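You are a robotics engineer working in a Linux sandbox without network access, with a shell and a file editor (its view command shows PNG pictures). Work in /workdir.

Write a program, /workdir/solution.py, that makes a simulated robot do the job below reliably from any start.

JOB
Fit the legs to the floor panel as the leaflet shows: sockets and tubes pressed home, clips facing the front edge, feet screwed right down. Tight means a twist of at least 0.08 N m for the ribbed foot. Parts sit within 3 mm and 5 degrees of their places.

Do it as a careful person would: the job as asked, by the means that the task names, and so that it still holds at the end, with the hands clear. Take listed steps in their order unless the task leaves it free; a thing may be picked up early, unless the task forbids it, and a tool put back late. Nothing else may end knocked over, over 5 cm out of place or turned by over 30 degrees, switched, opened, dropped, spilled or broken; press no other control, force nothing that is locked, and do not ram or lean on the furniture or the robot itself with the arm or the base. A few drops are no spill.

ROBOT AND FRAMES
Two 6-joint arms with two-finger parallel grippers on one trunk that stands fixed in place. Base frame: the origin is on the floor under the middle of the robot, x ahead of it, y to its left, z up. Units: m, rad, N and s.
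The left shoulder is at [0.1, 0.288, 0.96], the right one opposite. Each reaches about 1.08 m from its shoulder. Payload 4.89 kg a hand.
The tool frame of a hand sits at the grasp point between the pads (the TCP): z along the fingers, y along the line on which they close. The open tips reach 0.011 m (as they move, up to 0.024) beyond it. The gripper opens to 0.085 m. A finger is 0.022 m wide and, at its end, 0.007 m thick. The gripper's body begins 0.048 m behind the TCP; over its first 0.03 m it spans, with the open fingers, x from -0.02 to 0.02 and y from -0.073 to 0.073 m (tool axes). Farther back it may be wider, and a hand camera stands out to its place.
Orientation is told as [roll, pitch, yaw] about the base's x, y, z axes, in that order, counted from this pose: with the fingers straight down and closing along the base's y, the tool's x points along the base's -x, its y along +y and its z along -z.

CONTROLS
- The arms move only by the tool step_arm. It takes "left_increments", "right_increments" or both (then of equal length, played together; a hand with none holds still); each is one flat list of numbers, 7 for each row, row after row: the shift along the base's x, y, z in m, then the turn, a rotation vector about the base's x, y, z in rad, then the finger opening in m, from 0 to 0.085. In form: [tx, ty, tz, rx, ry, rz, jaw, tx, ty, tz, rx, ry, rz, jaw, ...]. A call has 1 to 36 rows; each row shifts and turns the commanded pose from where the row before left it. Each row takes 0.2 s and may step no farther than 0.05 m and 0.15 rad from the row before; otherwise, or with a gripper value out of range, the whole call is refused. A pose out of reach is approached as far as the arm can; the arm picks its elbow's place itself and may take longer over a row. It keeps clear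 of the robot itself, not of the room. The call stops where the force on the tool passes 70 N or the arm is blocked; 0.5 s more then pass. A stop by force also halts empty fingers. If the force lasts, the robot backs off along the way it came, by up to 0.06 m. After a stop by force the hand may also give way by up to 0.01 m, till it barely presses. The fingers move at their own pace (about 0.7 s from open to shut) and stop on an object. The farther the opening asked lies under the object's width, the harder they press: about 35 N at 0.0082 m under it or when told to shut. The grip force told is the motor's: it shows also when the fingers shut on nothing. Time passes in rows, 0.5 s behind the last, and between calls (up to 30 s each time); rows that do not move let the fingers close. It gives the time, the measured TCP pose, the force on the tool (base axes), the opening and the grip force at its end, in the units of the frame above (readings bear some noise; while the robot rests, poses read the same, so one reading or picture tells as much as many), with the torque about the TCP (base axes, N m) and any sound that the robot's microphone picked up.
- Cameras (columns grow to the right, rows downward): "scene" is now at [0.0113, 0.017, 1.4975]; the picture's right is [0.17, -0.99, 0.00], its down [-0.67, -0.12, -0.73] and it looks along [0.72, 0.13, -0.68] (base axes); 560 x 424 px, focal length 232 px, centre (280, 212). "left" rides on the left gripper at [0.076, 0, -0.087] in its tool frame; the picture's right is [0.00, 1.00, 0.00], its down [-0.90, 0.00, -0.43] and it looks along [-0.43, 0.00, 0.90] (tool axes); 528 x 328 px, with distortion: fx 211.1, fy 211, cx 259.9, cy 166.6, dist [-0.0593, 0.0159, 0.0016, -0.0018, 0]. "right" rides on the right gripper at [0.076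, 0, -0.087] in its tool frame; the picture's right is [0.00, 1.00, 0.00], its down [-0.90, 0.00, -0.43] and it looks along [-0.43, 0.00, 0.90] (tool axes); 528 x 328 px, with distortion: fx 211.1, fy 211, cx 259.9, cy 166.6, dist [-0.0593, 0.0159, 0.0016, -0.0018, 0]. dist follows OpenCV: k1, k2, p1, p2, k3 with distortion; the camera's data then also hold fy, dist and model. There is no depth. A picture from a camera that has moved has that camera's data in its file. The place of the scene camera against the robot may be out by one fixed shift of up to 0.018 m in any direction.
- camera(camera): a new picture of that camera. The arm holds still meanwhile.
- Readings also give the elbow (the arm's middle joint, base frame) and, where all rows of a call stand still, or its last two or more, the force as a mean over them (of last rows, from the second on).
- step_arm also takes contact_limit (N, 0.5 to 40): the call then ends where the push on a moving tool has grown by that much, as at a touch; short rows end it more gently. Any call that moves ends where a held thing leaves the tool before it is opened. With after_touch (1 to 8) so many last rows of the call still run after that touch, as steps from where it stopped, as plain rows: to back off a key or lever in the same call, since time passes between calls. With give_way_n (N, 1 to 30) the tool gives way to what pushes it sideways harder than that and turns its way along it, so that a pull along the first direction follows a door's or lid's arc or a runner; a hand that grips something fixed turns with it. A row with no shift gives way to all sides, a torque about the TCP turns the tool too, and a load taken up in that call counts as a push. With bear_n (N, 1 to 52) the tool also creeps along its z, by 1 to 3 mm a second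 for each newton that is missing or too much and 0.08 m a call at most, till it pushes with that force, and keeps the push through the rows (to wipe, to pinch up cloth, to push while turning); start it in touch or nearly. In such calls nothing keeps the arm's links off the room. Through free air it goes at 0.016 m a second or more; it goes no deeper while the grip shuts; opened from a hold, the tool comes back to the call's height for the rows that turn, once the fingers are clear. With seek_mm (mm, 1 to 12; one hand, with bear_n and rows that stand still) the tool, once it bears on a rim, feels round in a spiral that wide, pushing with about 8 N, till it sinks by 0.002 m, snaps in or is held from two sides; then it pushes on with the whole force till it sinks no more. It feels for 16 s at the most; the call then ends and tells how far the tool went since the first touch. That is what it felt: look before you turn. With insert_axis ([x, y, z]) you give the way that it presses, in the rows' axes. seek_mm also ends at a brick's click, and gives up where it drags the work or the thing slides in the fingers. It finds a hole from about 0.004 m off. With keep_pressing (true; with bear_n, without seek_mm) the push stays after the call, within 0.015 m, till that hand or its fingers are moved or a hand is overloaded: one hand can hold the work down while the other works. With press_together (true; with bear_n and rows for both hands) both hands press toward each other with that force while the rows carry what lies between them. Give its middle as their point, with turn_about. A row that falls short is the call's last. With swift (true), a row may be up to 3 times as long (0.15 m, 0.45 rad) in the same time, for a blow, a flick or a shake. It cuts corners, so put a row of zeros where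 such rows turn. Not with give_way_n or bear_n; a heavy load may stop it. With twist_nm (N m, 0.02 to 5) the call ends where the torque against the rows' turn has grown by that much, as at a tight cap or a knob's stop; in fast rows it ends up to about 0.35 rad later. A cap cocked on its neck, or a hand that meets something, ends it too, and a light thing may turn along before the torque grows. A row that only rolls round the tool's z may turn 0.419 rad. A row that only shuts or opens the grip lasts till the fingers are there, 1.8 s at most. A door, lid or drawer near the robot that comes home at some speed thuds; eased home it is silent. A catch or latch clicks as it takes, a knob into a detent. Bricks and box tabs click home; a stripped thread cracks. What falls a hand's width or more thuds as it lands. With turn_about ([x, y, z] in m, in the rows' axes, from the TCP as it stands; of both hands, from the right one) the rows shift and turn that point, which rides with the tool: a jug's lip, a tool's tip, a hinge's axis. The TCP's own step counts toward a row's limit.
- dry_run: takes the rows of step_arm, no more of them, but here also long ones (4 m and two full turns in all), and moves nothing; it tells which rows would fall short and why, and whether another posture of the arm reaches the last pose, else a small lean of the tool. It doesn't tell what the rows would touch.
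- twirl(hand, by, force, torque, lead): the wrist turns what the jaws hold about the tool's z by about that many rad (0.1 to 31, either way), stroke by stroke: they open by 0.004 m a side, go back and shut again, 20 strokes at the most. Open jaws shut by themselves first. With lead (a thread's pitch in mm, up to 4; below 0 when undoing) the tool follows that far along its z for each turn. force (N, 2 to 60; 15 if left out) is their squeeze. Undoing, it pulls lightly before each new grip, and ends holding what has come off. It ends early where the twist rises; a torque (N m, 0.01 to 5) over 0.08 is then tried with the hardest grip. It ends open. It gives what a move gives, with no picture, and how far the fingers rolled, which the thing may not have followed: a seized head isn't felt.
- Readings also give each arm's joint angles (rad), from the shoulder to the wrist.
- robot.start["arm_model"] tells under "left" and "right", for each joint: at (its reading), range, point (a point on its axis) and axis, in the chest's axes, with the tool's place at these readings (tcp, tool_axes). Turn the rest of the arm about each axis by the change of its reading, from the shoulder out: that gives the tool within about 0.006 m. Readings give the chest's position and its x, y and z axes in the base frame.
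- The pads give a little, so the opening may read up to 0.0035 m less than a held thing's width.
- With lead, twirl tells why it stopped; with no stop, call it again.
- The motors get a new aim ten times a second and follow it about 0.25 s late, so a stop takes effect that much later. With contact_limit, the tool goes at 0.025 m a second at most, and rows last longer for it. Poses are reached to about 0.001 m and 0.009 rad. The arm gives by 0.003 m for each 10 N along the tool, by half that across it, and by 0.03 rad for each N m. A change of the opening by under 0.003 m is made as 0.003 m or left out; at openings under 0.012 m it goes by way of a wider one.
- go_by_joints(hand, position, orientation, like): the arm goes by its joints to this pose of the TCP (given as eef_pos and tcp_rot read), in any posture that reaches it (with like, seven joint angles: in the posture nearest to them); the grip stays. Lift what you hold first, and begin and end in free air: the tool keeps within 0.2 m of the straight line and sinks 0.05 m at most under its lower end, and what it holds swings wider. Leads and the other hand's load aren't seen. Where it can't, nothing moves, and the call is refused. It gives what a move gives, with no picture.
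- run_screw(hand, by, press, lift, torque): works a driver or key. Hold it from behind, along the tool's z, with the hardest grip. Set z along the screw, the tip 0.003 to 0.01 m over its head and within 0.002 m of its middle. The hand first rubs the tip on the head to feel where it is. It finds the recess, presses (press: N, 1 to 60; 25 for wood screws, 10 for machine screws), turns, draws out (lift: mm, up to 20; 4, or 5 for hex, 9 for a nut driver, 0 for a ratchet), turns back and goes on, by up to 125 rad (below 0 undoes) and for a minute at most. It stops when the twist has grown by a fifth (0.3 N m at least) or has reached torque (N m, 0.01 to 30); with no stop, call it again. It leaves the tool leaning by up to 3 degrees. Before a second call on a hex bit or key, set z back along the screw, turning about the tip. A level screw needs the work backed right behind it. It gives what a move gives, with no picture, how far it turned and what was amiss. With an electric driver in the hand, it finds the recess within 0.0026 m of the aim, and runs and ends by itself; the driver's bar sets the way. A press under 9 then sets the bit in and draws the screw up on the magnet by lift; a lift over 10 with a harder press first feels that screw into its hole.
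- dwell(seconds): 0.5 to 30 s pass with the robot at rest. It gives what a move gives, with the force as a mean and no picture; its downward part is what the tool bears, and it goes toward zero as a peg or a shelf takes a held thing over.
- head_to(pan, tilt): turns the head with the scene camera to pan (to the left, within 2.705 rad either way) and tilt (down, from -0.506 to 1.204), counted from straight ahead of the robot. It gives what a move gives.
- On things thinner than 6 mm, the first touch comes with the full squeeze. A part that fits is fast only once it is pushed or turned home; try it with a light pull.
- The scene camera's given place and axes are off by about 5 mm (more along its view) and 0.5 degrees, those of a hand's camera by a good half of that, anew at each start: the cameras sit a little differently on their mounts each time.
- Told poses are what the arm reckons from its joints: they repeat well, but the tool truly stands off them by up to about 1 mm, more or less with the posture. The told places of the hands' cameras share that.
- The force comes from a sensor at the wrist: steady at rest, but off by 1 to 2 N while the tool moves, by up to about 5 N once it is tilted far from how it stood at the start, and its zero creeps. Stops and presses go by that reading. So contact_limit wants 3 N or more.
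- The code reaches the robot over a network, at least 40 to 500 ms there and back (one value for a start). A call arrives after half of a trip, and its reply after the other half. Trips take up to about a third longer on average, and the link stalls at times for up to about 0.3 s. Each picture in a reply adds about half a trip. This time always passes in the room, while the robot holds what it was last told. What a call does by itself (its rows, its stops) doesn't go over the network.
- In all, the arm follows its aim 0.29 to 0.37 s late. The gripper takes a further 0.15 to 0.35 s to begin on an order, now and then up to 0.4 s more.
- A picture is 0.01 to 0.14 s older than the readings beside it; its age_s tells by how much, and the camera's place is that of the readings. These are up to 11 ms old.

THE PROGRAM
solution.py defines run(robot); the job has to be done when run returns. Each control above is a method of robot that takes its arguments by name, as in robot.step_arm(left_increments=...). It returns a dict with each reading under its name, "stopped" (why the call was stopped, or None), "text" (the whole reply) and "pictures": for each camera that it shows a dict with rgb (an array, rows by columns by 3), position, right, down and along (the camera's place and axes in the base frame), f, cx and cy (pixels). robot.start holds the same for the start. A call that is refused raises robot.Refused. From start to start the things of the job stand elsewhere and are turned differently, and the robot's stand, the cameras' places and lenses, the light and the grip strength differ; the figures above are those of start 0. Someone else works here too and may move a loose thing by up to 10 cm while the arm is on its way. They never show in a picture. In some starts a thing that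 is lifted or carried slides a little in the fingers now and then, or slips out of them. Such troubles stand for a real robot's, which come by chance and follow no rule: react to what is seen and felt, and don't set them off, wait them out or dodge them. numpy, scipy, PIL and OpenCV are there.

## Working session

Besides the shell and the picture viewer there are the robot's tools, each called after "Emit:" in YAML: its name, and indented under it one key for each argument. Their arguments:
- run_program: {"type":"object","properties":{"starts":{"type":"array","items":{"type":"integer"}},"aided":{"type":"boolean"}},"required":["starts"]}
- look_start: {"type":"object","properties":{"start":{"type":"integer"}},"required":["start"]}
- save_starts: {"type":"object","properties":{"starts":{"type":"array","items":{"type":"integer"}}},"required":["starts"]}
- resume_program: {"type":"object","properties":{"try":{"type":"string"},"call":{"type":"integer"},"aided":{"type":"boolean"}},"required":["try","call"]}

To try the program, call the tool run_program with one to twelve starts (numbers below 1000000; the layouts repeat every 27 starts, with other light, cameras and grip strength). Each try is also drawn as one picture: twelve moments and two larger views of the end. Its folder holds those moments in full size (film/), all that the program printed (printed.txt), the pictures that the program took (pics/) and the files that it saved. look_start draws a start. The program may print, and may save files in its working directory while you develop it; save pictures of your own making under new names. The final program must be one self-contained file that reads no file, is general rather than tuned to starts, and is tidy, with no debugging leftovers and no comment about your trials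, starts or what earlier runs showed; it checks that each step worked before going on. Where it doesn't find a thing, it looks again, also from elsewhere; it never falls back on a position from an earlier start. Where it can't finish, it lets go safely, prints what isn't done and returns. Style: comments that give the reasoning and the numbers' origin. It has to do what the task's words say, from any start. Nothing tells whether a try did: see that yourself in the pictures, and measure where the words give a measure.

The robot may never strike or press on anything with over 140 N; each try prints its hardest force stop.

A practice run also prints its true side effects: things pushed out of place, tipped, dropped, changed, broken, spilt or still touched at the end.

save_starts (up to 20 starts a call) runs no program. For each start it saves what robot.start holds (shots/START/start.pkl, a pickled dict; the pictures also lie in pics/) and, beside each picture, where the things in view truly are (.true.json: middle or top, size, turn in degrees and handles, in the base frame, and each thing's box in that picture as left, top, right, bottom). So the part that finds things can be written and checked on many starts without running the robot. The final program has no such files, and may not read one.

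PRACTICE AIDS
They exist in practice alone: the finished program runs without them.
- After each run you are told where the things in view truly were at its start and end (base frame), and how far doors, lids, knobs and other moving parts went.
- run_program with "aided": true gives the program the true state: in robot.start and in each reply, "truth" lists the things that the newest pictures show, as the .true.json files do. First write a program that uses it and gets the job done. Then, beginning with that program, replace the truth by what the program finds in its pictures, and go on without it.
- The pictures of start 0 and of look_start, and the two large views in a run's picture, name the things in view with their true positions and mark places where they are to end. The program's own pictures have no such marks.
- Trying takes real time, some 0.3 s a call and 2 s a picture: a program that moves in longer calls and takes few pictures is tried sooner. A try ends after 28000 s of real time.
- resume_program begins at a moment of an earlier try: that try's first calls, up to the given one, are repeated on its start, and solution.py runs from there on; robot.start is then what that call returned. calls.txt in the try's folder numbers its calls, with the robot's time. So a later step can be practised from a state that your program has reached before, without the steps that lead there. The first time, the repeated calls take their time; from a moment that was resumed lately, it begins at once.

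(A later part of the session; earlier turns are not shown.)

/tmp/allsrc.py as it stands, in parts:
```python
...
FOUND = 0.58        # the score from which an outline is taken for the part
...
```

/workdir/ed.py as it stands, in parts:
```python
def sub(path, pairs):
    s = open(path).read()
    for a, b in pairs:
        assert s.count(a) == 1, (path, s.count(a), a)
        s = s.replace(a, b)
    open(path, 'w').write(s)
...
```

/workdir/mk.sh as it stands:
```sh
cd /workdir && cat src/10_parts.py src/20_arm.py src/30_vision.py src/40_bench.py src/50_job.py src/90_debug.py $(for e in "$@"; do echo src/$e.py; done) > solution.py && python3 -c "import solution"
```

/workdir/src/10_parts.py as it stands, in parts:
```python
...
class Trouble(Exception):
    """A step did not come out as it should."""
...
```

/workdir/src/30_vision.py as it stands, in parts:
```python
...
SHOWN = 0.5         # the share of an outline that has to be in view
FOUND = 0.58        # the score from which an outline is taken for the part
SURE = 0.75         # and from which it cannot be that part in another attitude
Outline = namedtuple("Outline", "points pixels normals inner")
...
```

```bash
cd /workdir && cat src/40_bench.py
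```

```text
# ---------------------------------------------------------------- the bench, and room to move on it

COUNTS = {SOCKET: 4, FOOT: 4, TUBE: 4, CLIP: 2}     # the plainest to see come first
LEANS = DEG * np.array([0, 6, 10, 14, 18, 22, 26, 30])
LOW_LEANS = DEG * np.arange(-65, 36, 5)     # at ground level; beyond them the palm or the camera touches down
CLEAR = 0.012       # kept between the moving hand and anything else
# What the waiting parts stand in or on, as boxes from their rims: two racks and a peg.
STANDS = {SOCKET: np.array([[-0.026, -0.048, -0.038], [0.026, 0.048, -0.026]]),
          FOOT: np.array([[-0.026, -0.048, -0.05], [0.026, 0.048, -0.026]]),
          TUBE: np.array([[-0.012, -0.012, -0.105], [0.012, 0.012, -0.09]])}
# How far over its home a part is let go. The palm meets the tube's end before a clip is quite down.
# A foot is let go short of its thread, which would pull a gripped one sideways.
LET_GO = {SOCKET: 0.0, TUBE: 0.0, CLIP: 0.0095, FOOT: THREAD + 0.002}
# The tilts (degrees) at which a part can be set down on its way back to upright.
STAGES = {SOCKET: (26, 110), TUBE: (0,), CLIP: (0, 90), FOOT: (67, 90)}

# How a part is to be carried: taken with this opening and put down, as `laid` if not yet in its place.
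Plan = namedtuple("Plan", "cost arm jaw take put laid")


def cheapest(plans):
    return min((plan for plan in plans if np.isfinite(plan.cost)), key=lambda plan: plan.cost, default=None)


def grip_headings(arm, part):
    """The headings in which the hand can grip the part, each with a cost."""
    if part.kind is not CLIP and (part.upright or part.inverted):
        return [(arm.outward(part.origin) + aside, 0) for aside in DEG * np.arange(-90, 91, 10)]
    # The jaws close across the plane in which a part has tipped, so that a change of lean stands it up.
    # On a clip they go on the ring's sides, clear of the plate.
    across = part.axes[:, int(not part.on_edge)] if part.kind is CLIP else np.cross(UP, part.axes[:, 2])
    askews = DEG * np.arange(-30, 31, 10) if part.upright else [0]
    return [(heading_of(across) + half * np.pi + askew, 0.5 * abs(askew))
            for half in np.arange(-2.5, 3) for askew in askews]


class Leg:
    def __init__(self, hole):
        self.hole = hole
        self.name = "%s %s" % ("front" if hole[0] < 0 else "rear", "left" if hole[1] > 0 else "right")
        self.kinds = KINDS if hole[0] < 0 else (SOCKET, TUBE, FOOT)
        self.done = 0               # how many of them have been fitted and checked
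        self.parts = {}             # those that are on it, by kind
        self.offset = np.zeros(3)   # where the working hand last found it, against the panel's fit
        self.sounds = []            # the snaps and pops since its last push fit was set in

    @property
    def snapped(self):
        return self.sounds[-1:] == ["snap"]


class Bench:
    """What is where, and how a hand can get at it."""

    def __init__(self, panel):
        self.panel = panel
        self.legs = [Leg(hole) for hole in HOLES]
        self.loose = []
        self.boxes = [BOARD, PANEL]     # in the panel's frame

    def seat(self, leg, height):
        return self.panel.to_base(leg.hole + UP * height) + leg.offset

    def height(self, leg, point):
        return point[2] - self.seat(leg, 0)[2]

    def parts(self, but=()):
        fitted = [part for leg in self.legs for part in leg.parts.values()]
        return [part for part in self.loose + fitted if part not in but]

    def missing(self, kind):
        return COUNTS[kind] - sum(part.kind is kind for part in self.parts())

    # ---- where parts may be

    def add_stands(self):
        """Note the stands under the waiting parts. The kit is the same on both sides of the panel."""
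        for part in self.loose:
            if part.kind in STANDS and part.upright:
                x, y, z = self.panel.to_own(part.origin)
                self.boxes += [STANDS[part.kind] + [x, side * y, z] for side in (-1, 1)]

    def ground(self, xy):
        """The height of the bench, or of what stands on it, at these places in the panel's frame."""
        z = np.full(len(xy), BOARD[0, 2])
        for low, high in sorted(self.boxes, key=lambda box: box[1, 2]):
            z[((xy > low[:2]) & (xy < high[:2])).all(axis=1)] = high[2]
        return z

    def layouts(self, kind, fallen):
        """The ways in which a part may wait on the board or lie about, each with its possible origins."""
        # The leaflet, which has pictures of the parts, stands just behind the board.
        low, high = BOARD[:, :2] + ([[-0.1, -0.18], [0.02, 0.18]] if fallen else [[-0.01], [0.01]])
        xy = np.stack(np.meshgrid(*(np.arange(a, b, 0.003) for a, b in zip(low, high))), axis=-1).reshape(-1, 2)
        layouts = []
        for roll, pitch in RESTS[kind] if fallen else [(0, 0)]:
            headings = 360 if kind is CLIP or pitch % 90 else 180 if pitch == 90 else 1
            for heading in range(0, headings, 15):
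                axes = Rotation.from_euler("xyz", [roll, pitch, heading], degrees=True).as_matrix()
                template = Part(kind, np.zeros(3), axes)
                z = np.full(len(xy), kind.stock)
                if fallen:
                    z = self.ground(xy + template.middle[:2]) - template.skin()[:, 2].min()
                layouts.append((template, self.panel.to_base(np.column_stack([xy, z]))))
        return layouts

    def find_on_leg(self, views, kind, leg):
        """The part of this kind that sits best on the leg, pressed or screwed home or not yet, and its score."""
        heights = kind.home + np.arange(0, {FOOT: THREAD, CLIP: 0}.get(kind, 0.004) + 0.001, 0.002)
        headings = DEG * np.arange(0, 360 if kind is CLIP else 1, 5)
        others = self.parts(leg.parts.values())
        if kind is CLIP:    # it shows past the foot and the tube's upper end
            upper = TUBE._replace(steps=((TUBE.steps[0][0], CLIP.home - TUBE.home, 0),))
            others += [Part(upper, self.seat(leg, TUBE.home))] + [p for p in leg.parts.values() if p.kind is FOOT]
        guess = max((Part(kind, self.seat(leg, height), turn(UP * heading))
                     for height, heading in product(heights, headings)), key=lambda part: score(views, part, others))
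        part = refine(views, guess, [0.0015, 0.0015, 0.0005, 0, 0, 0.1 * (kind is CLIP)], others=others)
        return part, score(views, part, others)

    # ---- room for the hand

    def clearance(self, points, but=()):
        own = self.panel.to_own(points)
        low, high = np.transpose(self.boxes, (1, 0, 2))
        gaps = [own[:, 2].min() - BOARD[0, 2], box_distance(own[:, None], (low, high)).min()]
        return min(gaps + [part.distance(points).min() for part in self.parts(but)])

    def room(self, arm, poses, skin, but=()):
        """The least gap that the hand (or these points of it) and the wrist keep in these poses."""
        hand = np.concatenate([pose.tool.to_base(skin) for pose in poses])
        wrist = np.concatenate([arm.spine(pose) for pose in poses])
        return min(self.clearance(hand, but), self.clearance(wrist) - WRIST_RADIUS)

    def route(self, arm, goal, jaw):
        """Up, across and down, at the lowest height at which the hand and its load pass everything."""
        start, skin = arm.pose, hand_skin(max(jaw, arm.opening) if arm.load is None else arm.opening)
        if arm.load is not None:
            skin = np.concatenate([skin, arm.load.skin()])
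        if (gap_xy(start.point, goal.point) < 0.01
                and np.hypot(start.heading - goal.heading, start.lean - goal.lean) < 0.1):
            return [goal]
        for z in max(start.point[2], goal.point[2]) + np.arange(0, 0.25, 0.01):
            a, b = start.at_height(z), goal.at_height(z)
            way = [arm.within_reach(a.toward(b, share)) for share in np.linspace(0, 1, 25)]
            if self.room(arm, way, skin) > CLEAR:
                break
        return way[::6] + [goal]

    def cost(self, arm, pose, rise, jaw, but, least=0.003):
        """The cost of coming down to this pose from so far above; inf without the reach or the least room."""
        if not (arm.reaches(pose) and arm.reaches(pose.shifted(UP * rise), spare=0.007)):
            return np.inf
        # The fingertips may come closer to the ground than the rest of the hand to anything.
        skin = hand_skin(jaw)
        points = pose.tool.to_base(skin)
        room = min(self.room(arm, [pose], skin[points[:, 2] > pose.point[2] - 0.003], but),
                   self.clearance(points + UP * 0.003, but) + 0.003)
        if room < least:
            return np.inf
        return (100 * max(0.0, CLEAR - room) + 0.1 * abs(pose.heading - arm.bearing(pose.tool))
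                + 3 * max(0.0, abs(pose.lean) - 0.6))

    def stance_over(self, arms, leg, height, jaw):
        """An arm, and a pose in which its empty hand can work on the top of the leg."""
        point = self.seat(leg, height)
        for lean, arm in product(LEANS, sorted(arms, key=lambda arm: gap_xy(point, arm.base))):
            poses = [Pose(point, arm.outward(point) + aside, lean) for aside in DEG * np.arange(-90, 91, 10)]
            costs = [self.cost(arm, pose, 0.03, jaw, leg.parts.values()) for pose in poses]
            if np.isfinite(min(costs)):
                return arm, poses[np.argmin(costs)]
        raise Trouble("no hand can get at the %s leg" % leg.name)

    def stance_beside(self, arms, leg):
        """An arm, a pose in which it grips the tube between the clip and the foot, and one to start from."""
        point, skin, best = self.seat(leg, 0.078), hand_skin(0.046), (0.003, None)
        for arm, lean, aside in product(arms, DEG * np.array([55, 50, 60]), DEG * np.arange(-110, 111, 10)):
            grip = Pose(point, arm.outward(point) + aside, lean)
            back = grip.shifted(-0.06 * level(grip.heading))
            way = [grip, grip.toward(back, 0.5)] + [back.shifted(UP * z) for z in (0, 0.03, 0.06, 0.09)]
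            if all(arm.reaches(pose) for pose in way):
                merit = min(self.room(arm, way, skin, [leg.parts[TUBE]]), 0.01) - 0.001 * abs(aside)
                best = max(best, (merit, (arm, grip, back)), key=lambda option: option[0])
        if best[1] is None:
            raise Trouble("no hand can get at the %s tube from the side" % leg.name)
        return best[1]

    # ---- planning to carry a part

    def takes(self, arm, part, lean, fitting):
        """The ways to take the part with this lean or, for fitting it, to have this lean once it is upright."""
        (points, width), floor = part.grips(), part.skin()[:, 2].min()
        palm = hand_skin(width)[hand_skin(width)[:, 2] < -0.04]
        # How much wider than the part the jaws open, how much higher they take it, and the cost of that.
        # A part that is hemmed in can still be moved into the open with the very tips.
        ways = [(0.012 if part.kind is CLIP else 0.02, 0, 0), (0.008, 0, 0.5)]
        ways += [] if fitting or part.upright else [(0.006, 0.005, 1)]
        for point, (heading, askew) in product(points[:1] if fitting else points, grip_headings(arm, part)):
            low = Pose(point, heading, lean - fitting * part.tilt_toward(heading))
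            if not arm.reaches(low) or part.distance(low.tool.to_base(palm)).min() < 0.004:
                continue
            for wider, higher, awkward in ways:
                lowest = tips_at(UP * (floor + 0.002), heading, low.lean, width)
                pose = low.at_height(max(point[2] + higher, lowest.point[2]))
                cost = self.cost(arm, pose, 0.05, width + wider, [part], 0.003 if fitting else 0.001)
                if np.isfinite(cost):
                    yield Plan(cost + askew + awkward + gap_xy(point, arm.base), arm, width + wider, pose, None, None)
                    break

    def plan_fitting(self, arms, part, leg):
        """The best way to take the part straight to its place, or None."""
        kind, best = part.kind, None
        target = self.seat(leg, kind.home + LET_GO[kind] - kind.pinch)
        over = kind.mouth + part.length + 0.015 - kind.home - LET_GO[kind]
        but = [part, *leg.parts.values()]
        if part.tilt > (UPRIGHT if kind is CLIP else 95 * DEG):
            return None
        # At more than 14 degrees the fingertips would meet a socket's flange.
        for lean, arm in product(LEANS[:4] if kind is SOCKET else LEANS, arms):
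            if best and best.cost < 4 * lean + gap_xy(part.origin, arm.base):
                continue
            takes = sorted(self.takes(arm, part, lean, True), key=lambda plan: plan.cost)
            for plan in takes if kind is CLIP else takes[:1]:
                headings = arm.outward(target) + DEG * np.arange(-90, 91, 10)
                if kind is CLIP:
                    headings = (plan.take.heading + wrap(self.panel.heading + np.pi - part.heading)
                                + 2 * np.pi * np.arange(-1, 2))
                puts = [Pose(target, heading, lean) for heading in headings]
                best = cheapest([best] * bool(best) + [
                    plan._replace(put=put, cost=plan.cost + 4 * lean + self.cost(arm, put, over, plan.jaw, but))
                    for put in puts])
        return best

    def plan_turning(self, arms, part):
        """The best way to lay the part on the panel's middle: as upright as can be, its top toward the robot."""
        spots = self.panel.to_base([[0, 0, 0.001], [-0.04, 0.06, 0.001], [-0.04, -0.06, 0.001]])
        spot = max(spots, key=lambda spot: min(self.clearance(spot[None] + UP * 0.05, [part]), 0.045))
        takes = []
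        for arm, lean in product(arms, LOW_LEANS):
            takes += sorted(self.takes(arm, part, lean, False), key=lambda plan: plan.cost)[:3]
        for tilt in [tilt for tilt in DEG * np.array(STAGES[part.kind]) if tilt < part.tilt - 0.2] + [part.tilt]:
            options = []
            for plan, aside in product(takes, DEG * np.arange(-160, 161, 20)):
                tipped = part.tilt_toward(plan.take.heading)
                put = Pose(spot, plan.arm.outward(spot) + aside, plan.take.lean + tipped - np.sign(tipped) * tilt)
                if LOW_LEANS[0] <= put.lean <= LOW_LEANS[-1]:
                    laid = part.carried(plan.take.tool, put.tool)
                    shift = spot - np.append(laid.middle[:2], laid.skin()[:, 2].min())
                    cost = (plan.cost + self.cost(plan.arm, put.shifted(shift), 0.05, plan.jaw, [part])
                            + 2 * laid.axes[:, 2] @ self.panel.axes[:, 0])
                    options.append(plan._replace(cost=cost, put=put.shifted(shift), laid=laid.moved(shift)))
            if cheapest(options):
                return cheapest(options)
        raise Trouble("no hand can get at the %s where it lies" % part.kind.name)
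```

```bash
cd /workdir && cat src/50_job.py
```

```text
# ---------------------------------------------------------------- the job

# Where the left hand looks from, in the panel's frame, with its heading and lean in degrees. The right
# hand's places mirror them. The first two sets pass well over a finished leg.
OVER_KIT = [(-0.06, 0.31, 0.23, 0, 0), (0, 0.31, 0.19, -30, 0), (-0.03, 0.05, 0.22, 0, 0)]
FROM_ELSEWHERE = [(-0.1, 0.42, 0.21, 60, 0), (0, 0.17, 0.2, -80, 0), (-0.14, 0.2, 0.21, 0, -15)]
ROUND_HOLES = [(-0.04, 0.12, 0.13, 115, 0), (-0.06, 0.12, 0.13, 0, 30), (-0.09, 0.12, 0.13, 0, -20),
               (-0.04, 0.12, 0.13, -115, 0)]
# Where to feel for an opening that was missed: twice on the aim, then on two rings round it.
PECKS = np.vstack([np.zeros((2, 3)), ring(0.0013, 0, 6), ring(0.0024, 0, 10)])


def plane(first, second, reach_first, reach_second, step):
    """Shifts on a grid along two directions."""
    grid = product(np.arange(*reach_first, step), np.arange(*reach_second, step))
    return np.array(list(grid)) @ [first, second]


class Job:
    def __init__(self, robot):
        self.arms = [Arm(robot, "left"), Arm(robot, "right")]
        self.troubles = (Trouble, robot.Refused)
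        self.bench = None
        self.shaken = None  # the leg that was in work when a trouble came, till stock has been taken

    # ---- getting about

    def park(self, arm):
        """Rest the hand in front of its own shoulder, short of the bench and well above it."""
        rest = Pose(arm.base + [0.46, 0.12 * np.sign(arm.base[1]), 0.08], 0.0, 0.0)
        if np.linalg.norm(arm.pose.point - rest.point) > 0.02:
            arm.go(*([rest] if self.bench is None else self.bench.route(arm, rest, arm.jaw)), within=0.01)

    def travel(self, arm, goal, jaw=None, within=0.002):
        """Bring the hand to the goal, with the other one out of the way."""
        jaw = arm.jaw if jaw is None else jaw
        self.park(self.arms[arm is self.arms[0]])
        arm.go(*([goal] if self.bench is None else self.bench.route(arm, goal, jaw)), jaw=jaw, within=within)

    def look_from(self, arm, pose):
        self.travel(arm, arm.within_reach(pose), 0.085, within=0.01)
        return arm.look()

    def lift_off(self, arm, leg):
        top = max(part.origin[2] for part in leg.parts.values())
        arm.go(arm.within_reach(arm.pose.at_height(max(arm.pose.point[2], top + 0.04))), within=0.004)

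    # ---- finding things

    def seek_panel(self):
        """Sweep the space in front of the robot, from the height of its rest, till the panel shows."""
        for ahead, aside in product((0.72, 0.6, 0.8), (0.2, 0.0, -0.2, 0.45, -0.45)):
            arm = self.arms[aside < 0]
            panel = find_panel(self.look_from(arm, Pose(np.array([ahead, aside, arm.base[2] + 0.08]), 0.0, 0.0)))
            if panel is not None:
                return panel
        raise Trouble("the floor panel is nowhere to be seen")

    def look_round(self, spots):
        """A list of views for each hand."""
        panel = self.bench.panel
        tag(self, "survey")
        return [[self.look_from(arm, Pose(panel.to_base([x, side * y, z]), panel.heading + side * heading * DEG,
                                          lean * DEG))
                 for x, y, z, heading, lean in spots] for arm, side in zip(self.arms, (1, -1))]

    def find_missing(self, views, fallen):
        """Look for the parts that are not accounted for, where they wait or also in any other attitude."""
        bench = self.bench
        for kind in filter(bench.missing, COUNTS):
            layouts = bench.layouts(kind, False) + (bench.layouts(kind, True) if fallen else [])
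            bench.loose += find_parts(views, layouts, bench.parts(), bench.missing(kind), FOUND if fallen else SURE)

    def survey(self):
        """Find the panel and the parts, and how the two cameras truly sit."""
        for arm in self.arms:
            self.park(arm)
        self.bench = Bench(self.seek_panel())
        views = self.look_round(OVER_KIT + ROUND_HOLES)
        self.bench.panel, mounts = calibrate(views, self.bench.panel)
        for arm, own, mount in zip(self.arms, views, mounts):
            arm.mount, arm.tint = mount, tint_of(own, self.bench.panel)
            for view in own:
                view.correct(arm.mount, arm.tint)
        kit = [view for own in views for view in own[:len(OVER_KIT)]]
        self.find_missing(kit, fallen=False)
        self.bench.add_stands()
        self.find_missing(kit, fallen=True)
        log_survey(self)

    def take_stock(self, leg):
        """See anew how far the leg is built and where the loose parts are."""
        bench, views = self.bench, []
        for spots in (OVER_KIT, FROM_ELSEWHERE):
            views += sum(self.look_round(spots), [])
            bench.loose = [part for part in bench.loose if score(views, part, bench.parts([part])) > SURE]
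            # The part in work may have dropped into its place, or the one under it have come off.
            for index in reversed(range(min(leg.done + 1, len(leg.kinds)))):
                kind = leg.kinds[index]
                part, merit = bench.find_on_leg(views, kind, leg)
                log_on_leg(self, leg, part, merit)
                if merit > (FOUND if kind in leg.parts else SURE):
                    leg.parts[kind] = part
                    break
                leg.parts.pop(kind, None)
                leg.done = min(leg.done, index)
            self.find_missing(views, fallen=True)
            log_stock(self)
            if not any(map(bench.missing, KINDS)):
                return

    def look_again(self, arm, part):
        """The loose part as the hand over it now sees it."""
        bench = self.bench
        turns = np.outer(DEG * np.arange(-30, 31, 10) if part.kind is CLIP or not part.upright else [0], UP)
        shifts = plane(level(0), level(np.pi / 2), (-0.024, 0.025), (-0.024, 0.025), 0.002)
        tag(self, part.kind.name + "_near")
        found = follow(arm.look(), part, turns, shifts, part.freedom(), part.frame(), bench.parts([part]))
        log_part(self, arm, "near", found)
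        bench.loose.remove(part)
        if found is None:
            raise Trouble("the %s is no longer where it was" % part.kind.name)
        bench.loose.append(found)
        return found

    def look_in_hand(self, arm, view):
        """Find how the held part sits. It can only slide along the pads and turn between them."""
        part, across = arm.held(), arm.tool.axes[:, 1]
        frame = np.column_stack([np.cross(across, UP), across, UP])
        spread = [0.002, 0.0015, 0.002, 0.005, 0.03, 0.1 * (part.kind is CLIP)]
        shifts = plane(frame[:, 0], UP, (-0.012, 0.0125), (-0.018, 0.0065), 0.0015)
        behind = [other for other in self.bench.parts() if other.kind.black and part.kind.black]
        found = follow(view, part, np.outer(DEG * np.arange(-30, 31, 3), across), shifts, spread, frame, behind, 0.4)
        log_part(self, arm, "held", found)
        if found is None:
            raise Trouble("the %s is not in the hand as it was taken" % part.kind.name)
        arm.hold(found)
        arm.jaw_middle.append(arm.load.origin[1])

    def look_at_leg(self, view, leg, part, others):
        """Find a part of the leg, or its hole, and take the leg to stand there."""
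        shifts = plane(level(0), level(np.pi / 2), (-0.006, 0.0065), (-0.006, 0.0065), 0.001)
        found = follow(view, part, [np.zeros(3)], shifts, [0.002, 0.002, 0.0002, 0.005, 0.005, 0], np.eye(3), others)
        log_part(self, None, "leg", found)
        if found is None:
            raise Trouble("the %s %s is not to be seen in its place" % (leg.name, part.kind.name))
        leg.offset[:2] += (found.origin - self.bench.seat(leg, 0))[:2]
        return found

    # ---- taking a part to its place

    def choose(self, kind, leg):
        """The nearest loose part of this kind. Fallen ones go first, while there is most room round them."""
        parts = [part for part in self.bench.loose if part.kind is kind]
        if not parts:
            raise Trouble("no %s is left to be seen" % kind.name)
        return min(parts, key=lambda part: (part.upright, gap_xy(part.origin, self.bench.seat(leg, 0))))

    def fetch(self, part, leg):
        """Take the part, by way of the panel's middle if need be. Returns the arm and its pose at the leg."""
        bench = self.bench
        for _ in range(8):
            plan = bench.plan_fitting(self.arms, part, leg) or bench.plan_turning(self.arms, part)
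            log_plan(self, plan)
            arm = plan.arm
            self.travel(arm, plan.take.shifted(UP * 0.045), plan.jaw)
            # Someone may move it while the arm is on its way, so the grip waits for a look that finds no change.
            before, part = part, self.look_again(arm, part)
            if np.linalg.norm(part.skin() - before.skin(), axis=1).max() > 0.004:
                continue
            take = plan.take._replace(point=part.to_base(before.to_own(plan.take.point)))
            arm.go(take.shifted(UP * 0.03), within=0.0008)
            if arm.feel_to(take, limit=6) and (arm.pose.point - take.point)[2] > 0.003:
                raise Trouble("the fingers met something on the way down to the %s" % part.kind.name)
            arm.take(part)
            bench.loose.remove(part)
            arm.go(arm.pose.shifted(UP * 0.035), step=0.012)
            if plan.laid is None:
                return arm, plan.put
            part = plan.laid
            self.set_down(arm, plan.put, part)
        raise Trouble("the %s cannot be taken so that it would fit" % part.kind.name)

    def set_down(self, arm, pose, part):
        """Lower the load till it rests, as this part, and let go."""
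        self.travel(arm, pose.shifted(UP * 0.035), within=0.001)
        arm.feel_to(pose.shifted(-UP * 0.003), limit=3.5)
        log(arm, "set down %.1f" % (1000 * (arm.pose.point - pose.point)[2]))
        arm.let_go()
        self.bench.loose.append(part)
        arm.go(pose.shifted(UP * 0.045), step=0.015)

    def aim(self, arm, leg, put):
        """See the held part and its opening in one picture, in which the arm's own errors cancel.

        Returns the hand's pose that holds the part upright and, for a clip, facing the front.
        """
        bench, kind = self.bench, arm.load.kind
        # From here the camera sees the opening past a socket's flange or a clip's plate.
        ahead = {SOCKET: 0.012, CLIP: 0.04}.get(kind, 0) * level(put.heading)
        self.travel(arm, arm.within_reach(arm.lower_end_at(put, bench.seat(leg, kind.mouth + 0.065) + ahead)))
        tag(self, kind.name + "_held")
        view = arm.look()
        self.look_in_hand(arm, view)
        under = {SOCKET: HOLE, TUBE: SOCKET}.get(kind, TUBE)
        self.look_at_leg(view, leg, Part(under, bench.seat(leg, kind.mouth)),
                         bench.parts([leg.parts.get(under)]) + [arm.held()])
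        forward = arm.held(put).axes[:, 2] @ level(put.heading)
        if abs(forward) > 1.5 * DEG:    # less is within the error of seeing it
            put = put._replace(lean=put.lean + np.arcsin(forward))
        if kind is CLIP:
            put = put._replace(heading=put.heading + wrap(bench.panel.heading + np.pi - arm.held(put).heading))
        return put

    def insert(self, arm, leg, put):
        """Lower the held part into its place, as far as it goes freely. Returns the sensor's zero."""
        bench, kind = self.bench, arm.load.kind
        for count, aside in enumerate(PECKS):
            if count < 2:
                put = self.aim(arm, leg, put)
            goal = bench.seat(leg, kind.mouth + 0.004) + aside
            arm.go(arm.lower_end_at(put, goal + UP * 0.004), step=0.02)
            arm.nudge(goal - arm.held().lower_end)
            log(arm, "miss %s" % (1000 * (goal - arm.held().lower_end)).round(1))
            zero = arm.force
            # The push fits go on till they meet their catch.
            rest = kind.home + LET_GO[kind] - 0.004 * kind.black
            touched = arm.feel_to(arm.pose.shifted(UP * (rest - bench.height(leg, arm.held().origin))))
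            depth = kind.mouth - bench.height(leg, arm.held().lower_end)
            log(arm, "peck %d touched %s depth %.1f %s" % (count, touched, 1000 * depth, (arm.force - zero).round(1)))
            if not touched or depth > 0.004:
                return zero
            arm.nudge(UP * 0.008)
        raise Trouble("the %s does not go into its place" % kind.name)

    def place(self, kind, leg):
        arm, put = self.fetch(self.choose(kind, leg), leg)
        if kind.black:
            leg.sounds.clear()
        zero = self.insert(arm, leg, put)
        if kind is SOCKET:
            self.press(arm, leg, zero)
        leg.parts[kind] = Part(kind, self.bench.seat(leg, kind.home + THREAD * (kind is FOOT)),
                               turn(UP * arm.held().heading))
        arm.let_go()
        self.lift_off(arm, leg)

    # ---- pressing home

    def press(self, arm, leg, zero):
        """Press straight down, harder and harder, till it snaps. Sockets take 19 N and tubes 15 N."""
        pushed = np.zeros(3)
        for push in (8, 14, 19, 23, 27, 31, 35):
            pushed += arm.bear(push, zero)
            if leg.snapped:
                break
        log(arm, "pressed %d %s" % (push, leg.sounds))
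        arm.nudge(-pushed)

    def press_on_rim(self, leg, kind):
        """Press the socket or the tube home with the fingertips on its rim, where they cannot slip."""
        bench, jaw = self.bench, 2 * kind.bore - 0.004
        arm, pose = bench.stance_over(self.arms, leg, kind.home + 0.01, jaw)
        pose = tips_at(bench.seat(leg, kind.home), pose.heading, pose.lean, jaw)
        self.travel(arm, arm.within_reach(pose.shifted(UP * 0.03)), jaw)
        arm.go(pose.shifted(UP * 0.009), within=0.0008)
        zero = arm.weigh()
        if not arm.feel_to(pose.shifted(-UP * 0.006)) or (arm.pose.point - pose.point)[2] > 0.007:
            raise Trouble("the fingertips do not find the %s %s ready to press" % (leg.name, kind.name))
        log(arm, "rim %.1f" % (1000 * (arm.pose.point - pose.point)[2]))
        self.press(arm, leg, zero)
        log(arm, "rim after %.1f %s" % (1000 * (arm.pose.point - pose.point)[2], (arm.force - zero).round(1)))
        arm.nudge(UP * 0.008)
        self.lift_off(arm, leg)
        if not leg.snapped:
            raise Trouble("the %s %s does not snap home" % (leg.name, kind.name))

    def press_from_side(self, leg):
        """Press the tube home again under its foot. A push on the foot does not do it."""
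        arm, grip, back = self.bench.stance_beside(self.arms, leg)
        log(arm, "SIDE %s" % (grip,))
        self.travel(arm, back, 0.046)
        try:
            arm.go(grip, step=0.015, within=0.0007)
            zero = arm.weigh()
            arm.set_jaws(0)
            arm.weigh()
            self.press(arm, leg, zero)
        finally:
            arm.set_jaws(0.046)
            arm.go(back, step=0.015)
        arm.go(back.shifted(UP * 0.09))

    # ---- screwing a foot down

    def stroke_range(self, leg):
        """The arm, the least lean that leaves it a good stroke, and the headings between which that runs."""
        point = self.bench.seat(leg, FOOT.home + THREAD + 0.02)
        options = []
        for lean, arm in product(DEG * np.array([0, 10, 15, 20, 25]), self.arms):
            middle, ends = arm.outward(point), []
            for way in (0.05, -0.05):
                heading = middle
                while (arm.reaches(Pose(point, heading + way, lean), spare=0.009)
                       and (lean == 0 or abs(heading - middle) < 1.3)):
                    heading += way
                ends.append(heading)
            merit = min(ends[0] - ends[1], 2.1) - 0.1 * lean - 0.01 * gap_xy(point, arm.base)
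            options.append((merit, (arm, lean, *ends)))
        return max(options, key=lambda option: option[0])[1]

    def run_down(self, leg):
        """Spin the foot down with the fingertips resting on its top.

        A tube jumps out of its catch at 2.5 N sideways on the foot. A grip that is half a millimetre
        off gives that much, but fingertips that bear with 3 N slip first.
        """
        bench, jaw, push = self.bench, 0.036, 3.2
        arm, lean, first, last = self.stroke_range(leg)
        lean, first, last, swing = variant(self, leg, arm, lean, first, last)
        log(arm, "strokes %.2f %.2f %.2f" % (lean, first, last))

        def tips(height, heading):
            return tips_at(bench.seat(leg, height), heading, lean, jaw)

        def height():
            return (arm.pose.point - tips(0, 0).point)[2]

        def sweep(start, end, sink):
            count = int(abs(end - start) / swing) + 1
            tools = [tips(-sink * t, start + (end - start) * t).tool for t in np.linspace(0, 1, count + 1)]
            return [[*(b.origin - a.origin), 0, 0, (end - start) / count, jaw] for a, b in zip(tools, tools[1:])]

        top = bench.height(leg, leg.parts[FOOT].origin)
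        self.travel(arm, arm.within_reach(tips(top + 0.02, first)), jaw)
        arm.go(tips(top + 0.006, first), within=0.0007)
        zero = arm.weigh()
        if not arm.feel_to(tips(FOOT.home - 0.004, first), limit=3.5):
            raise Trouble("the fingertips found no foot on the %s leg" % leg.name)
        heights, rows = [height()], []
        home = heights[0] - (top - FOOT.home)
        log(arm, "top %.1f" % (1000 * (heights[0] - top)))
        full = PITCH * (first - last) / (2 * np.pi)
        for _ in range(int(THREAD / full) + 8):
            down = 0.0005 * (push - (arm.force - zero)[2])     # the hand gives half a millimetre a newton
            sink = np.clip(heights[-1] - home, 0, full)
            arm.run_rows(rows + [[0, 0, -down, 0, 0, 0, jaw]] + sweep(first, last, sink) + [[0] * 6 + [jaw]] * 2)
            heights.append(height())
            log(arm, "left %.1f sank %.1f %s %s" % (1000 * (heights[-1] - home), 1000 * (heights[-2] - heights[-1]), (arm.force - zero).round(1), leg.sounds))
            if heights[-2] - home < 0.3 * full + 0.0003:
                break
            rows = ([[0, 0, 0.006, 0, 0, 0, jaw], [0] * 6 + [jaw]] + sweep(last, first, 0)
                    + [[0] * 6 + [jaw]] + [[0, 0, -0.003, 0, 0, 0, jaw]] * 2)
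        arm.nudge(UP * 0.008)
        leg.parts[FOOT] = Part(FOOT, bench.seat(leg, FOOT.home + max(heights[-1] - home, 0)))

    def tighten(self, leg):
        """Grip the foot and turn it on in small steps. Returns whether the twist rose well over 0.08 N m."""
        bench, jaw = self.bench, 2 * FOOT.steps[0][0] + 0.014
        arm, lean, first, last = self.stroke_range(leg)
        foot = leg.parts[FOOT]
        grip = Pose(foot.to_base([0, 0, -FOOT.pinch]), (first + last) / 2 + 0.2, lean)
        self.travel(arm, grip.shifted(UP * 0.028), jaw)
        arm.go(grip, step=0.015, within=0.001)
        tag(self, "foot_low")
        foot = self.look_at_leg(arm.look(), leg, foot, [])
        # The jaws centre what they hold, so the parts held so far show where the camera sees their middle.
        grip = grip._replace(point=foot.to_base([0, 0, -FOOT.pinch]) - np.median(arm.jaw_middle) * arm.tool.axes[:, 1])
        for _ in range(4):
            off = (grip.point - arm.pose.point) @ arm.tool.axes[:, 1]
            log(arm, "off %.2f (middle %.2f)" % (1000 * off, 1000 * np.median(arm.jaw_middle)))
            if abs(off) < 0.00025:
                break
            arm.nudge(UP * 0.004)
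            arm.nudge(grip.point - arm.pose.point)
        no_twist, tight = arm.twist, False
        zero = arm.force
        arm.set_jaws(0)
        log(arm, "gripped %s %s" % (((arm.force - zero) @ arm.tool.axes).round(1), leg.sounds))
        for _ in range(24):
            if tight or not leg.snapped:
                break
            arm.run_rows([[0, 0, 0, 0, 0, -0.02, 0]])
            tight = arm.twist - no_twist > 0.25
            log(arm, "twist %.2f %s" % (arm.twist - no_twist, ((arm.force - zero) @ arm.tool.axes).round(1)))
        arm.set_jaws(jaw)
        self.lift_off(arm, leg)
        log(arm, "tight %s %s" % (tight, leg.sounds))
        return tight

    def screw_home(self, leg):
        """A loose tube only turns with its foot, so it is pressed home again whenever it has popped."""
        tight, down = False, False
        for _ in range(10):
            if not down:
                self.run_down(leg)
            if not leg.snapped:
                self.press_from_side(leg)
            if leg.snapped and not tight:
                tight = self.tighten(leg)
            down = tight or not leg.snapped
            if tight and leg.snapped:
                return
        raise Trouble("the %s foot does not come tight" % leg.name)

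    # ---- turning a clip to the front

    def square_clip(self, leg):
        """See that the clip is down and faces the front. If not, swing it round with its plate between the jaws."""
        bench, ahead = self.bench, self.bench.panel.heading
        arm = min(self.arms, key=lambda arm: gap_xy(bench.seat(leg, 0), arm.base))

        def before(angle, gap, height=CLIP.home + 0.004, lean=25 * DEG):
            return Pose(bench.seat(leg, height) - gap * level(ahead + angle), ahead + angle, lean)

        for _ in range(5):
            tag(self, "final")
            view = self.look_from(arm, before(0, 0.08, 0.1, 15 * DEG))
            clip, merit = bench.find_on_leg([view], CLIP, leg)
            log_on_leg(self, leg, clip, merit)
            if merit < FOUND:
                raise Trouble("the %s clip is not to be seen in its place" % leg.name)
            leg.parts[CLIP] = clip
            leg.offset[:2] += (clip.origin - bench.seat(leg, 0))[:2]
            askew = wrap(clip.heading + np.pi - ahead)
            if abs(askew) < 2.5 * DEG:  # half of what is allowed, and three times the error of seeing it
                return
            # The jaws leave the 44 mm plate a millimetre of play, which is a degree either way.
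            arm.go(before(askew, 0.08), jaw=0.06)
            if arm.feel_to(before(askew, 0.04)):
                raise Trouble("the fingers met something on the way to the %s clip" % leg.name)
            arm.set_jaws(0.045)
            end = -np.sign(askew) * DEG
            arm.go(*(before(angle, 0.04) for angle in np.linspace(askew, end, 5)), within=0.0007)
            arm.set_jaws(0.06)
            arm.go(before(end, 0.08))
        raise Trouble("the %s clip does not turn to the front" % leg.name)

    # ---- the order of work

    def fit(self, leg, last):
        """Build the leg up to this kind of part."""
        for kind in leg.kinds[leg.done:]:
            if KINDS.index(kind) > KINDS.index(last):
                break
            log_step(self, kind, leg)
            if kind not in leg.parts:
                self.place(kind, leg)
            if kind is CLIP:
                self.square_clip(leg)
            if kind is FOOT:
                self.screw_home(leg)
            elif not leg.snapped:
                self.press_on_rim(leg, SOCKET if kind is SOCKET else TUBE)
            leg.done += 1
            log_leg(self, leg)

    def finish(self, leg):
        """A tube that turned with its foot may have dragged its clip round."""
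        self.fit(leg, FOOT)
        for _ in range(3 if CLIP in leg.kinds else 0):
            self.square_clip(leg)
            if leg.snapped:
                return
            self.press_from_side(leg)
        if not leg.snapped:
            raise Trouble("the %s tube does not stay home" % leg.name)

    def free_hands(self):
        """Put back what is held, open the jaws and rise clear of the legs."""
        for arm in self.arms:
            if arm.load is not None:
                try:
                    self.set_down(arm, *arm.source)
                except self.troubles as trouble:
                    print("Trouble:", trouble)
            arm.let_go()
            clear = self.bench.panel.origin[2] + 0.19
            if arm.pose.point[2] < clear:
                arm.go(*(arm.within_reach(arm.pose.at_height(z)) for z in np.linspace(arm.pose.point[2], clear, 4)),
                       within=0.01)

    def attempt(self, step, leg, *more):
        """Do a step on the leg, taking stock anew after each trouble. Returns whether it came off."""
        for arm in self.arms:
            arm.sounds = leg.sounds
        for _ in range(5):
            try:
                if self.shaken:
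                    self.free_hands()
                    self.take_stock(self.shaken)
                    self.shaken = None
                step(leg, *more)
                return True
            except self.troubles as trouble:
                print("Trouble:", trouble)
                self.shaken = self.shaken or leg
        return False

    def build(self):
        """Fit all of one kind before the next, as the leaflet has it. Returns what is left undone."""
        self.survey()
        legs = self.bench.legs
        for kind in KINDS:
            legs = [leg for leg in legs if self.attempt(self.fit, leg, kind)]
        legs = [leg for leg in legs if self.attempt(self.finish, leg)]
        return ["the %s leg's %s" % (leg.name, ", ".join(kind.name for kind in leg.kinds[leg.done:]) or "last check")
                for leg in self.bench.legs if leg not in legs]

    def run(self):
        try:
            undone = self.build()
        except self.troubles as trouble:
            undone = ["all four legs, as %s" % trouble]
        try:
            if self.shaken:
                self.free_hands()
            for arm in self.arms:
                self.park(arm)
        except self.troubles as trouble:
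            undone.append("parking the hands, as %s" % trouble)
        print("Not done: " + "; ".join(undone) if undone else "All four legs are fitted.")


def run(robot):
    Job(robot).run()
```

```bash
cd /workdir && cat src/90_debug.py src/exp_drop.py; cat ed.py
```

```text
# ================================================================ practice wrapper
import pickle, time, builtins
np.set_printoptions(suppress=True, linewidth=200)
def print(*a):
    with open('log.txt', 'a') as f: builtins.print(*a, file=f)
def log(arm, text):
    p = arm.pose
    print('   %6.1f %s %s | %s h%.2f l%.1f F%s o%.4f' % (arm.reading['clock'], arm.side[0], text, p.point.round(4), p.heading, p.lean/DEG, arm.force, arm.opening))
def tag(job, t): job.arms[0].robot.tag = t
NAMES = {'leg socket': SOCKET, 'leg tube': TUBE, 'plinth clip': CLIP, 'ribbed foot': FOOT}
def from_truth(t):
    kind = NAMES[t['name']]; c = np.array(t['centre'], float); h = np.radians(t['yaw']) - np.pi/2
    R = turn(UP*h) if kind is CLIP else np.eye(3)
    if t['tilt'] > 8: R = turn(np.array([0, np.radians(t['tilt']), 0]))
    if kind is CLIP: o = c - R @ [.007, 0, -.004]
    else: o = c + R @ [0, 0, -kind.steps[-1][1]/2]
    if t['tilt'] <= 8 and kind is not CLIP: o[2] = t['foot_top_z'][1]
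    p = Part(kind, o, R); p.t = t; return p
def truths(job): return [from_truth(t) for t in job.arms[0].robot.truth or [] if t['name'] in NAMES]
def versus(T, p):
    c = [t for t in T if t.kind is p.kind]
    if not c: return '?'
    t = min(c, key=lambda t: np.linalg.norm(t.middle - p.middle))
    return 'err %s tilt %.1f/%s%s' % (((p.middle - t.middle)*1000).round(1), p.tilt/DEG, t.t['tilt'], ' dyaw %.1f' % (wrap(p.heading - t.heading)/DEG) if p.kind is CLIP else '')
def log_part(job, arm, what, p):
    print('      p%03d %s %s %s' % (job.arms[0].robot.n, what, np.round(follow.info, 2), 'NONE' if p is None else '%s %s %s' % (p.kind.name, p.origin.round(4), versus(truths(job), p))))
def log_survey(job):
    b = job.bench; print('panel', b.panel.origin.round(4), round(b.panel.heading/DEG, 2), calibrate.info[:2], [(a.mount*1000).round(1) for a in job.arms])
    print('found', len(b.loose)); log_stock(job)
def log_leg(job, leg): print('   leg', leg.name, (leg.offset*1000).round(1), leg.sounds)
def log_step(job, kind, leg): print(kind.name, leg.name); job.arms[0].robot.step = (kind, leg)
def log_plan(job, p):
    if p.laid is not None or abs(p.take.lean - p.put.lean) > .01 or p.cost > 3:
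        f = lambda q: '%s h%.0f l%.0f' % (q.point.round(3), q.heading/DEG, q.lean/DEG)
        print('   PLAN %s cost %.1f jaw %.3f take %s put %s' % (p.arm.side, p.cost, p.jaw, f(p.take), f(p.put)), '' if p.laid is None else 'laid %.0f' % (p.laid.tilt/DEG), 'cpu %.0f' % time.process_time())
def log_on_leg(job, leg, p, merit): print('      p%03d on leg %s %s %.2f h%.1f yaw %.1f %s' % (job.arms[0].robot.n, leg.name, p.kind.name, merit, 1000*job.bench.height(leg, p.origin), wrap(p.heading + np.pi - job.bench.panel.heading)/DEG, versus(truths(job), p)))
def log_stock(job):
    b = job.bench; T = job.arms[0].robot.seen()
    print('   STOCK p%03d missing' % job.arms[0].robot.n, [k.name for k in KINDS if b.missing(k)], np.round(find_parts.info, 2), 'cpu %.0f' % time.process_time()); find_parts.info.clear()
    for p in b.loose:
        if not p.upright or p.kind is CLIP: print('      loose', p.kind.name, p.middle.round(3), versus(T, p))
    for t in T:
        if t.t['tilt'] > 5: print('      true', t.t['name'], t.t['centre'], 'tilt', t.t['tilt'], 'yaw', t.t['yaw'])
def variant(job, leg, arm, lean, first, last):
    if lean: return lean, first, last, .14
    v = 'BCD'[(int(job.arms[0].robot.start['pictures']['scene']['rgb'].sum()) + job.bench.legs.index(leg)) % 3]
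    print('   VARIANT', v); mid = arm.outward(job.bench.seat(leg, 0))
    return {'B': (0, first, last, .14), 'C': (0, mid + 1.1, mid - 1.1, .14), 'D': (15*DEG, mid + 1.1, mid - 1.1, .14)}[v]
DROPS = lambda spy: None
class Spy:
    def __init__(s, robot):
        s.r = robot; s.start = robot.start; s.Refused = robot.Refused; s.n = 0; s.calls = 0; s.last = robot.start; s.tag = ''; s.truth = robot.start.get('truth'); s.extra = lambda: None; s.recent = []; s.step = None
    def seen(s):
        T = []
        for tr in s.recent[-14:][::-1][:14 if s.step is None else 6]:
            for t in tr or []:
                if t['name'] in NAMES and all(t['centre'] != q.t['centre'] for q in T): T.append(from_truth(t))
        return T
    def inject(s, k): return None
    def step_arm(s, **k):
        r = s.inject(k) or s.r.step_arm(**k); s.calls += 1; s.last = r
        if r.get('heard'): print('      [call %d %.1f heard %r]' % (s.calls, r['clock'], r['heard']))
        if r['stopped'] and 'as much as was asked' not in r['stopped']: print('      [call %d %.1f STOP %s]' % (s.calls, r['clock'], r['stopped'][:200]))
        return r
    def camera(s, camera):
        r = s.r.camera(camera=camera); s.calls += 1; s.n += 1; s.truth = r.get('truth'); s.recent.append(s.truth)
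        if r.get('heard'): print('      [camera call %d heard %r]' % (s.calls, r['heard']))
        pickle.dump((r['pictures'][camera], dict(truth=s.truth, hand=camera, call=s.calls, extra=s.extra(), L={k: v for k, v in s.last.items() if k not in ('pictures', 'truth', 'arm_model')})), open('p%03d_%s.pkl' % (s.n, s.tag), 'wb'))
        return r
    def __getattr__(s, name):
        def f(**k):
            s.calls += 1; return getattr(s.r, name)(**k)
        return f
def plain(p): return None if p is None else (p.kind.name, p.origin.copy(), p.axes.copy())
def dump_state(j):
    b = j.bench
    return dict(arms={a.side: dict(load=plain(a.load), mount=a.mount, tint=a.tint, jaw=a.jaw, middle=list(a.jaw_middle)) for a in j.arms},
                bench=b and dict(panel=(b.panel.origin, b.panel.axes), loose=[plain(p) for p in b.loose], boxes=list(b.boxes),
                                 legs=[dict(offset=l.offset.copy(), parts=[plain(p) for p in l.parts.values()], sounds=list(l.sounds), done=l.done) for l in b.legs]))
def make_job(robot):
    spy = Spy(robot); j = Job(spy); spy.extra = lambda: dump_state(j); spy.job = j; return j
def run(robot):
    make_job(robot).run()
    print('cpu', time.process_time())

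# test rig: let one part of each kind go somewhere on its way
def inject(s, k):
    if not hasattr(s, 'plan'):
        rng = np.random.default_rng(int(s.start['pictures']['scene']['rgb'].sum()) + SEED)
        s.plan = {(kind, int(rng.integers(2 * (kind is CLIP), 4))): int(rng.integers(1, 22)) for kind in KINDS}; s.rows = 0
    arm = [a for a in s.job.arms if a.load is not None]
    if not arm or s.step is None: s.rows = 0; return None
    arm = arm[0]; key = arm.side + '_increments'; step = (s.step[0], s.job.bench.legs.index(s.step[1]))
    if key not in k or step not in s.plan: return None
    rows = np.reshape(k[key], (-1, 7)); m = s.plan[step] - s.rows; s.rows += len(rows)
    if m >= len(rows): return None
    del s.plan[step]; rows = rows[:m + 3].copy(); rows[max(m - 2, 0):, 6] = arm.width + .007
    r = s.r.step_arm(**{key: [float(v) for v in rows.ravel()]}); print('   INJECTED drop', r[arm.side + '_eef_pos'], r.get('heard'), r['stopped'])
    r = s.r.step_arm(**{key: [0, 0, 0, 0, 0, 0, 0.0]}); s.calls += 1
    return dict(r, stopped='the held thing left the tool (injected)')
Spy.inject = inject
SEED = 0
def sub(path, pairs):
    s = open(path).read()
    for a, b in pairs:
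        assert s.count(a) == 1, (path, s.count(a), a)
        s = s.replace(a, b)
    open(path, 'w').write(s)
def between(path, start, end, new):
    s = open(path).read(); i = s.index(start); j = s.index(end, i) if end else len(s)
    open(path, 'w').write(s[:i] + new + s[j:])
P,A,V,B,J,D = ('/workdir/src/%s.py' % n for n in ('10_parts','20_arm','30_vision','40_bench','50_job','90_debug'))
```

```bash
cd /workdir && ./py - <<'EOF'
from ed import *
sub(J,[("""            if merit < FOUND:
                raise Trouble("the %s clip is not to be seen in its place" % leg.name)""","""            if merit < GLIMPSED:
                raise Trouble("the %s clip is not to be seen in its place" % leg.name)"""),
("shifts, spread, frame, behind, 0.4)","shifts, spread, frame, behind, GLIMPSED)")])
sub(V,[("FOUND = 0.58        # the score from which an outline is taken for the part\n","GLIMPSED = 0.42     # the score that will do for a part that is known to be there, but half hidden\nFOUND = 0.58        # the score from which an outline is taken for the part\n")])
EOF
sh mk.sh && echo ok
```

```text
ok
```

Emit:
run_program:
  starts: [4,22,23]
  aided: true

```text
start 4: the program ran to its end; ended at 1393 s after 553 calls; force stops 0; side effects: none; picture: runs/040_start4/film.png
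truly, at the start (base frame, m): plinth clip middle [0.905, 0.559, 0.766], turned 96.0 degrees; plinth clip middle [0.913, -0.208, 0.766], turned -90.0 degrees; leg socket middle [0.727, 0.432, 0.771], turned -90.0 degrees; leg tube middle [0.915, 0.41, 0.804], turned -90.0 degrees; ribbed foot middle [0.82, 0.432, 0.778], turned -90.0 degrees; leg socket middle [0.727, 0.527, 0.771], turned -90.0 degrees; leg tube middle [0.915, 0.475, 0.804], turned -90.0 degrees; ribbed foot middle [0.82, 0.527, 0.778], turned -90.0 degrees; leg socket middle [0.727, -0.092, 0.771], turned -90.0 degrees; leg tube middle [0.915, -0.07, 0.804], turned -90.0 degrees; ribbed foot middle [0.82, -0.092, 0.778], turned -90.0 degrees; leg socket middle [0.727, -0.187, 0.771], turned -90.0 degrees; leg tube middle [0.915, -0.135, 0.804], turned -90.0 degrees; ribbed foot middle [0.82, -0.187, 0.778], turned -90.0 degrees; unit floor panel middle [0.82, 0.17, 0.761], turned -90.0 degrees; leg kit board middle [0.815, 0.17, 0.758], turned -90.0 degrees
truly, at the end (base frame, m): plinth clip middle [0.743, 0.306, 0.81], turned -91.0 degrees; plinth clip middle [0.742, 0.036, 0.81], turned -87.0 degrees; leg socket middle [0.89, 0.306, 0.778], turned -100.0 degrees; leg tube middle [0.889, 0.306, 0.827], turned -120.0 degrees; ribbed foot middle [0.889, 0.306, 0.881], turned -102.0 degrees; leg socket middle [0.75, 0.306, 0.778], turned -107.0 degrees; leg tube middle [0.749, 0.306, 0.827], turned -104.0 degrees; ribbed foot middle [0.749, 0.306, 0.881], turned -108.0 degrees; leg socket middle [0.889, 0.036, 0.778], turned -77.0 degrees; leg tube middle [0.889, 0.035, 0.827], turned -127.0 degrees; ribbed foot middle [0.889, 0.035, 0.881], turned -85.0 degrees; leg socket middle [0.749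, 0.036, 0.778], turned -77.0 degrees; leg tube middle [0.749, 0.036, 0.827], turned 160.0 degrees; ribbed foot middle [0.749, 0.036, 0.881], turned 167.0 degrees

start 22: the program ran to its end; ended at 1693 s after 676 calls; force stops 0; side effects: none; picture: runs/040_start22/film.png
truly, at the start (base frame, m): plinth clip middle [0.913, 0.548, 0.766], turned -90.0 degrees; plinth clip middle [0.913, -0.208, 0.766], turned -90.0 degrees; leg socket middle [0.727, 0.432, 0.771], turned -90.0 degrees; leg tube middle [0.915, 0.41, 0.804], turned -90.0 degrees; ribbed foot middle [0.82, 0.432, 0.778], turned -90.0 degrees; leg socket middle [0.727, 0.527, 0.771], turned -90.0 degrees; leg tube middle [0.915, 0.475, 0.804], turned -90.0 degrees; ribbed foot middle [0.82, 0.527, 0.778], turned -90.0 degrees; leg socket middle [0.727, -0.092, 0.771], turned -90.0 degrees; leg tube middle [0.915, -0.07, 0.804], turned -90.0 degrees; ribbed foot middle [0.82, -0.092, 0.778], turned -90.0 degrees; leg socket middle [0.727, -0.187, 0.771], turned -90.0 degrees; leg tube middle [0.915, -0.135, 0.804], turned -90.0 degrees; ribbed foot middle [0.82, -0.187, 0.778], turned -90.0 degrees; unit floor panel middle [0.82, 0.17, 0.761], turned -90.0 degrees; leg kit board middle [0.815, 0.17, 0.758], turned -90.0 degrees
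truly, at the end (base frame, m): plinth clip middle [0.744, 0.306, 0.81], turned -91.0 degrees; plinth clip middle [0.744, 0.036, 0.81], turned -90.0 degrees; leg socket middle [0.89, 0.305, 0.778], turned -100.0 degrees; leg tube middle [0.89, 0.305, 0.827], turned -127.0 degrees; ribbed foot middle [0.89, 0.305, 0.881], turned -99.0 degrees; leg socket middle [0.75, 0.305, 0.778], turned -108.0 degrees; leg tube middle [0.75, 0.305, 0.827], turned -105.0 degrees; ribbed foot middle [0.75, 0.305, 0.881], turned -108.0 degrees; leg socket middle [0.89, 0.035, 0.778], turned -77.0 degrees; leg tube middle [0.89, 0.035, 0.827], turned -132.0 degrees; ribbed foot middle [0.89, 0.035, 0.881], turned -88.0 degrees; leg socket middle [0.75, 0.035, 0.778], turned -76.0 degrees; leg tube middle [0.75, 0.035, 0.827], turned -173.0 degrees; ribbed foot middle [0.75, 0.035, 0.881], turned -173.0 degrees

start 23: the program ran to its end; ended at 1463 s after 681 calls; force stops 0; side effects: none; picture: runs/040_start23/film.png
truly, at the start (base frame, m): plinth clip middle [0.937, 0.559, 0.766], turned -76.0 degrees; plinth clip middle [0.94, -0.207, 0.766], turned -50.0 degrees; leg socket middle [0.727, 0.432, 0.771], turned -90.0 degrees; leg tube middle [0.915, 0.41, 0.804], turned -90.0 degrees; ribbed foot middle [0.82, 0.432, 0.778], turned -90.0 degrees; leg socket middle [0.727, 0.527, 0.771], turned -90.0 degrees; leg tube middle [0.915, 0.475, 0.804], turned -90.0 degrees; ribbed foot middle [0.82, 0.527, 0.778], turned -90.0 degrees; leg socket middle [0.727, -0.092, 0.771], turned -90.0 degrees; leg tube middle [0.915, -0.07, 0.804], turned -90.0 degrees; ribbed foot middle [0.82, -0.092, 0.778], turned -90.0 degrees; leg socket middle [0.727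, -0.187, 0.771], turned -90.0 degrees; leg tube middle [0.915, -0.135, 0.804], turned -90.0 degrees; ribbed foot middle [0.82, -0.187, 0.778], turned -90.0 degrees; unit floor panel middle [0.82, 0.17, 0.761], turned -90.0 degrees; leg kit board middle [0.815, 0.17, 0.758], turned -90.0 degrees
truly, at the end (base frame, m): plinth clip middle [0.743, 0.304, 0.81], turned -88.0 degrees; plinth clip middle [0.744, 0.034, 0.81], turned -87.0 degrees; leg socket middle [0.89, 0.305, 0.778], turned -100.0 degrees; leg tube middle [0.89, 0.305, 0.827], turned 105.0 degrees; ribbed foot middle [0.89, 0.305, 0.881], turned 123.0 degrees; leg socket middle [0.75, 0.305, 0.778], turned -107.0 degrees; leg tube middle [0.75, 0.305, 0.827], turned 167.0 degrees; ribbed foot middle [0.75, 0.305, 0.881], turned 163.0 degrees; leg socket middle [0.89, 0.035, 0.778], turned -78.0 degrees; leg tube middle [0.89, 0.035, 0.827], turned 179.0 degrees; ribbed foot middle [0.89, 0.035, 0.881], turned -147.0 degrees; leg socket middle [0.75, 0.035, 0.778], turned -76.0 degrees; leg tube middle [0.75, 0.035, 0.827], turned -159.0 degrees; ribbed foot middle [0.75, 0.035, 0.881], turned -152.0 degrees
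```

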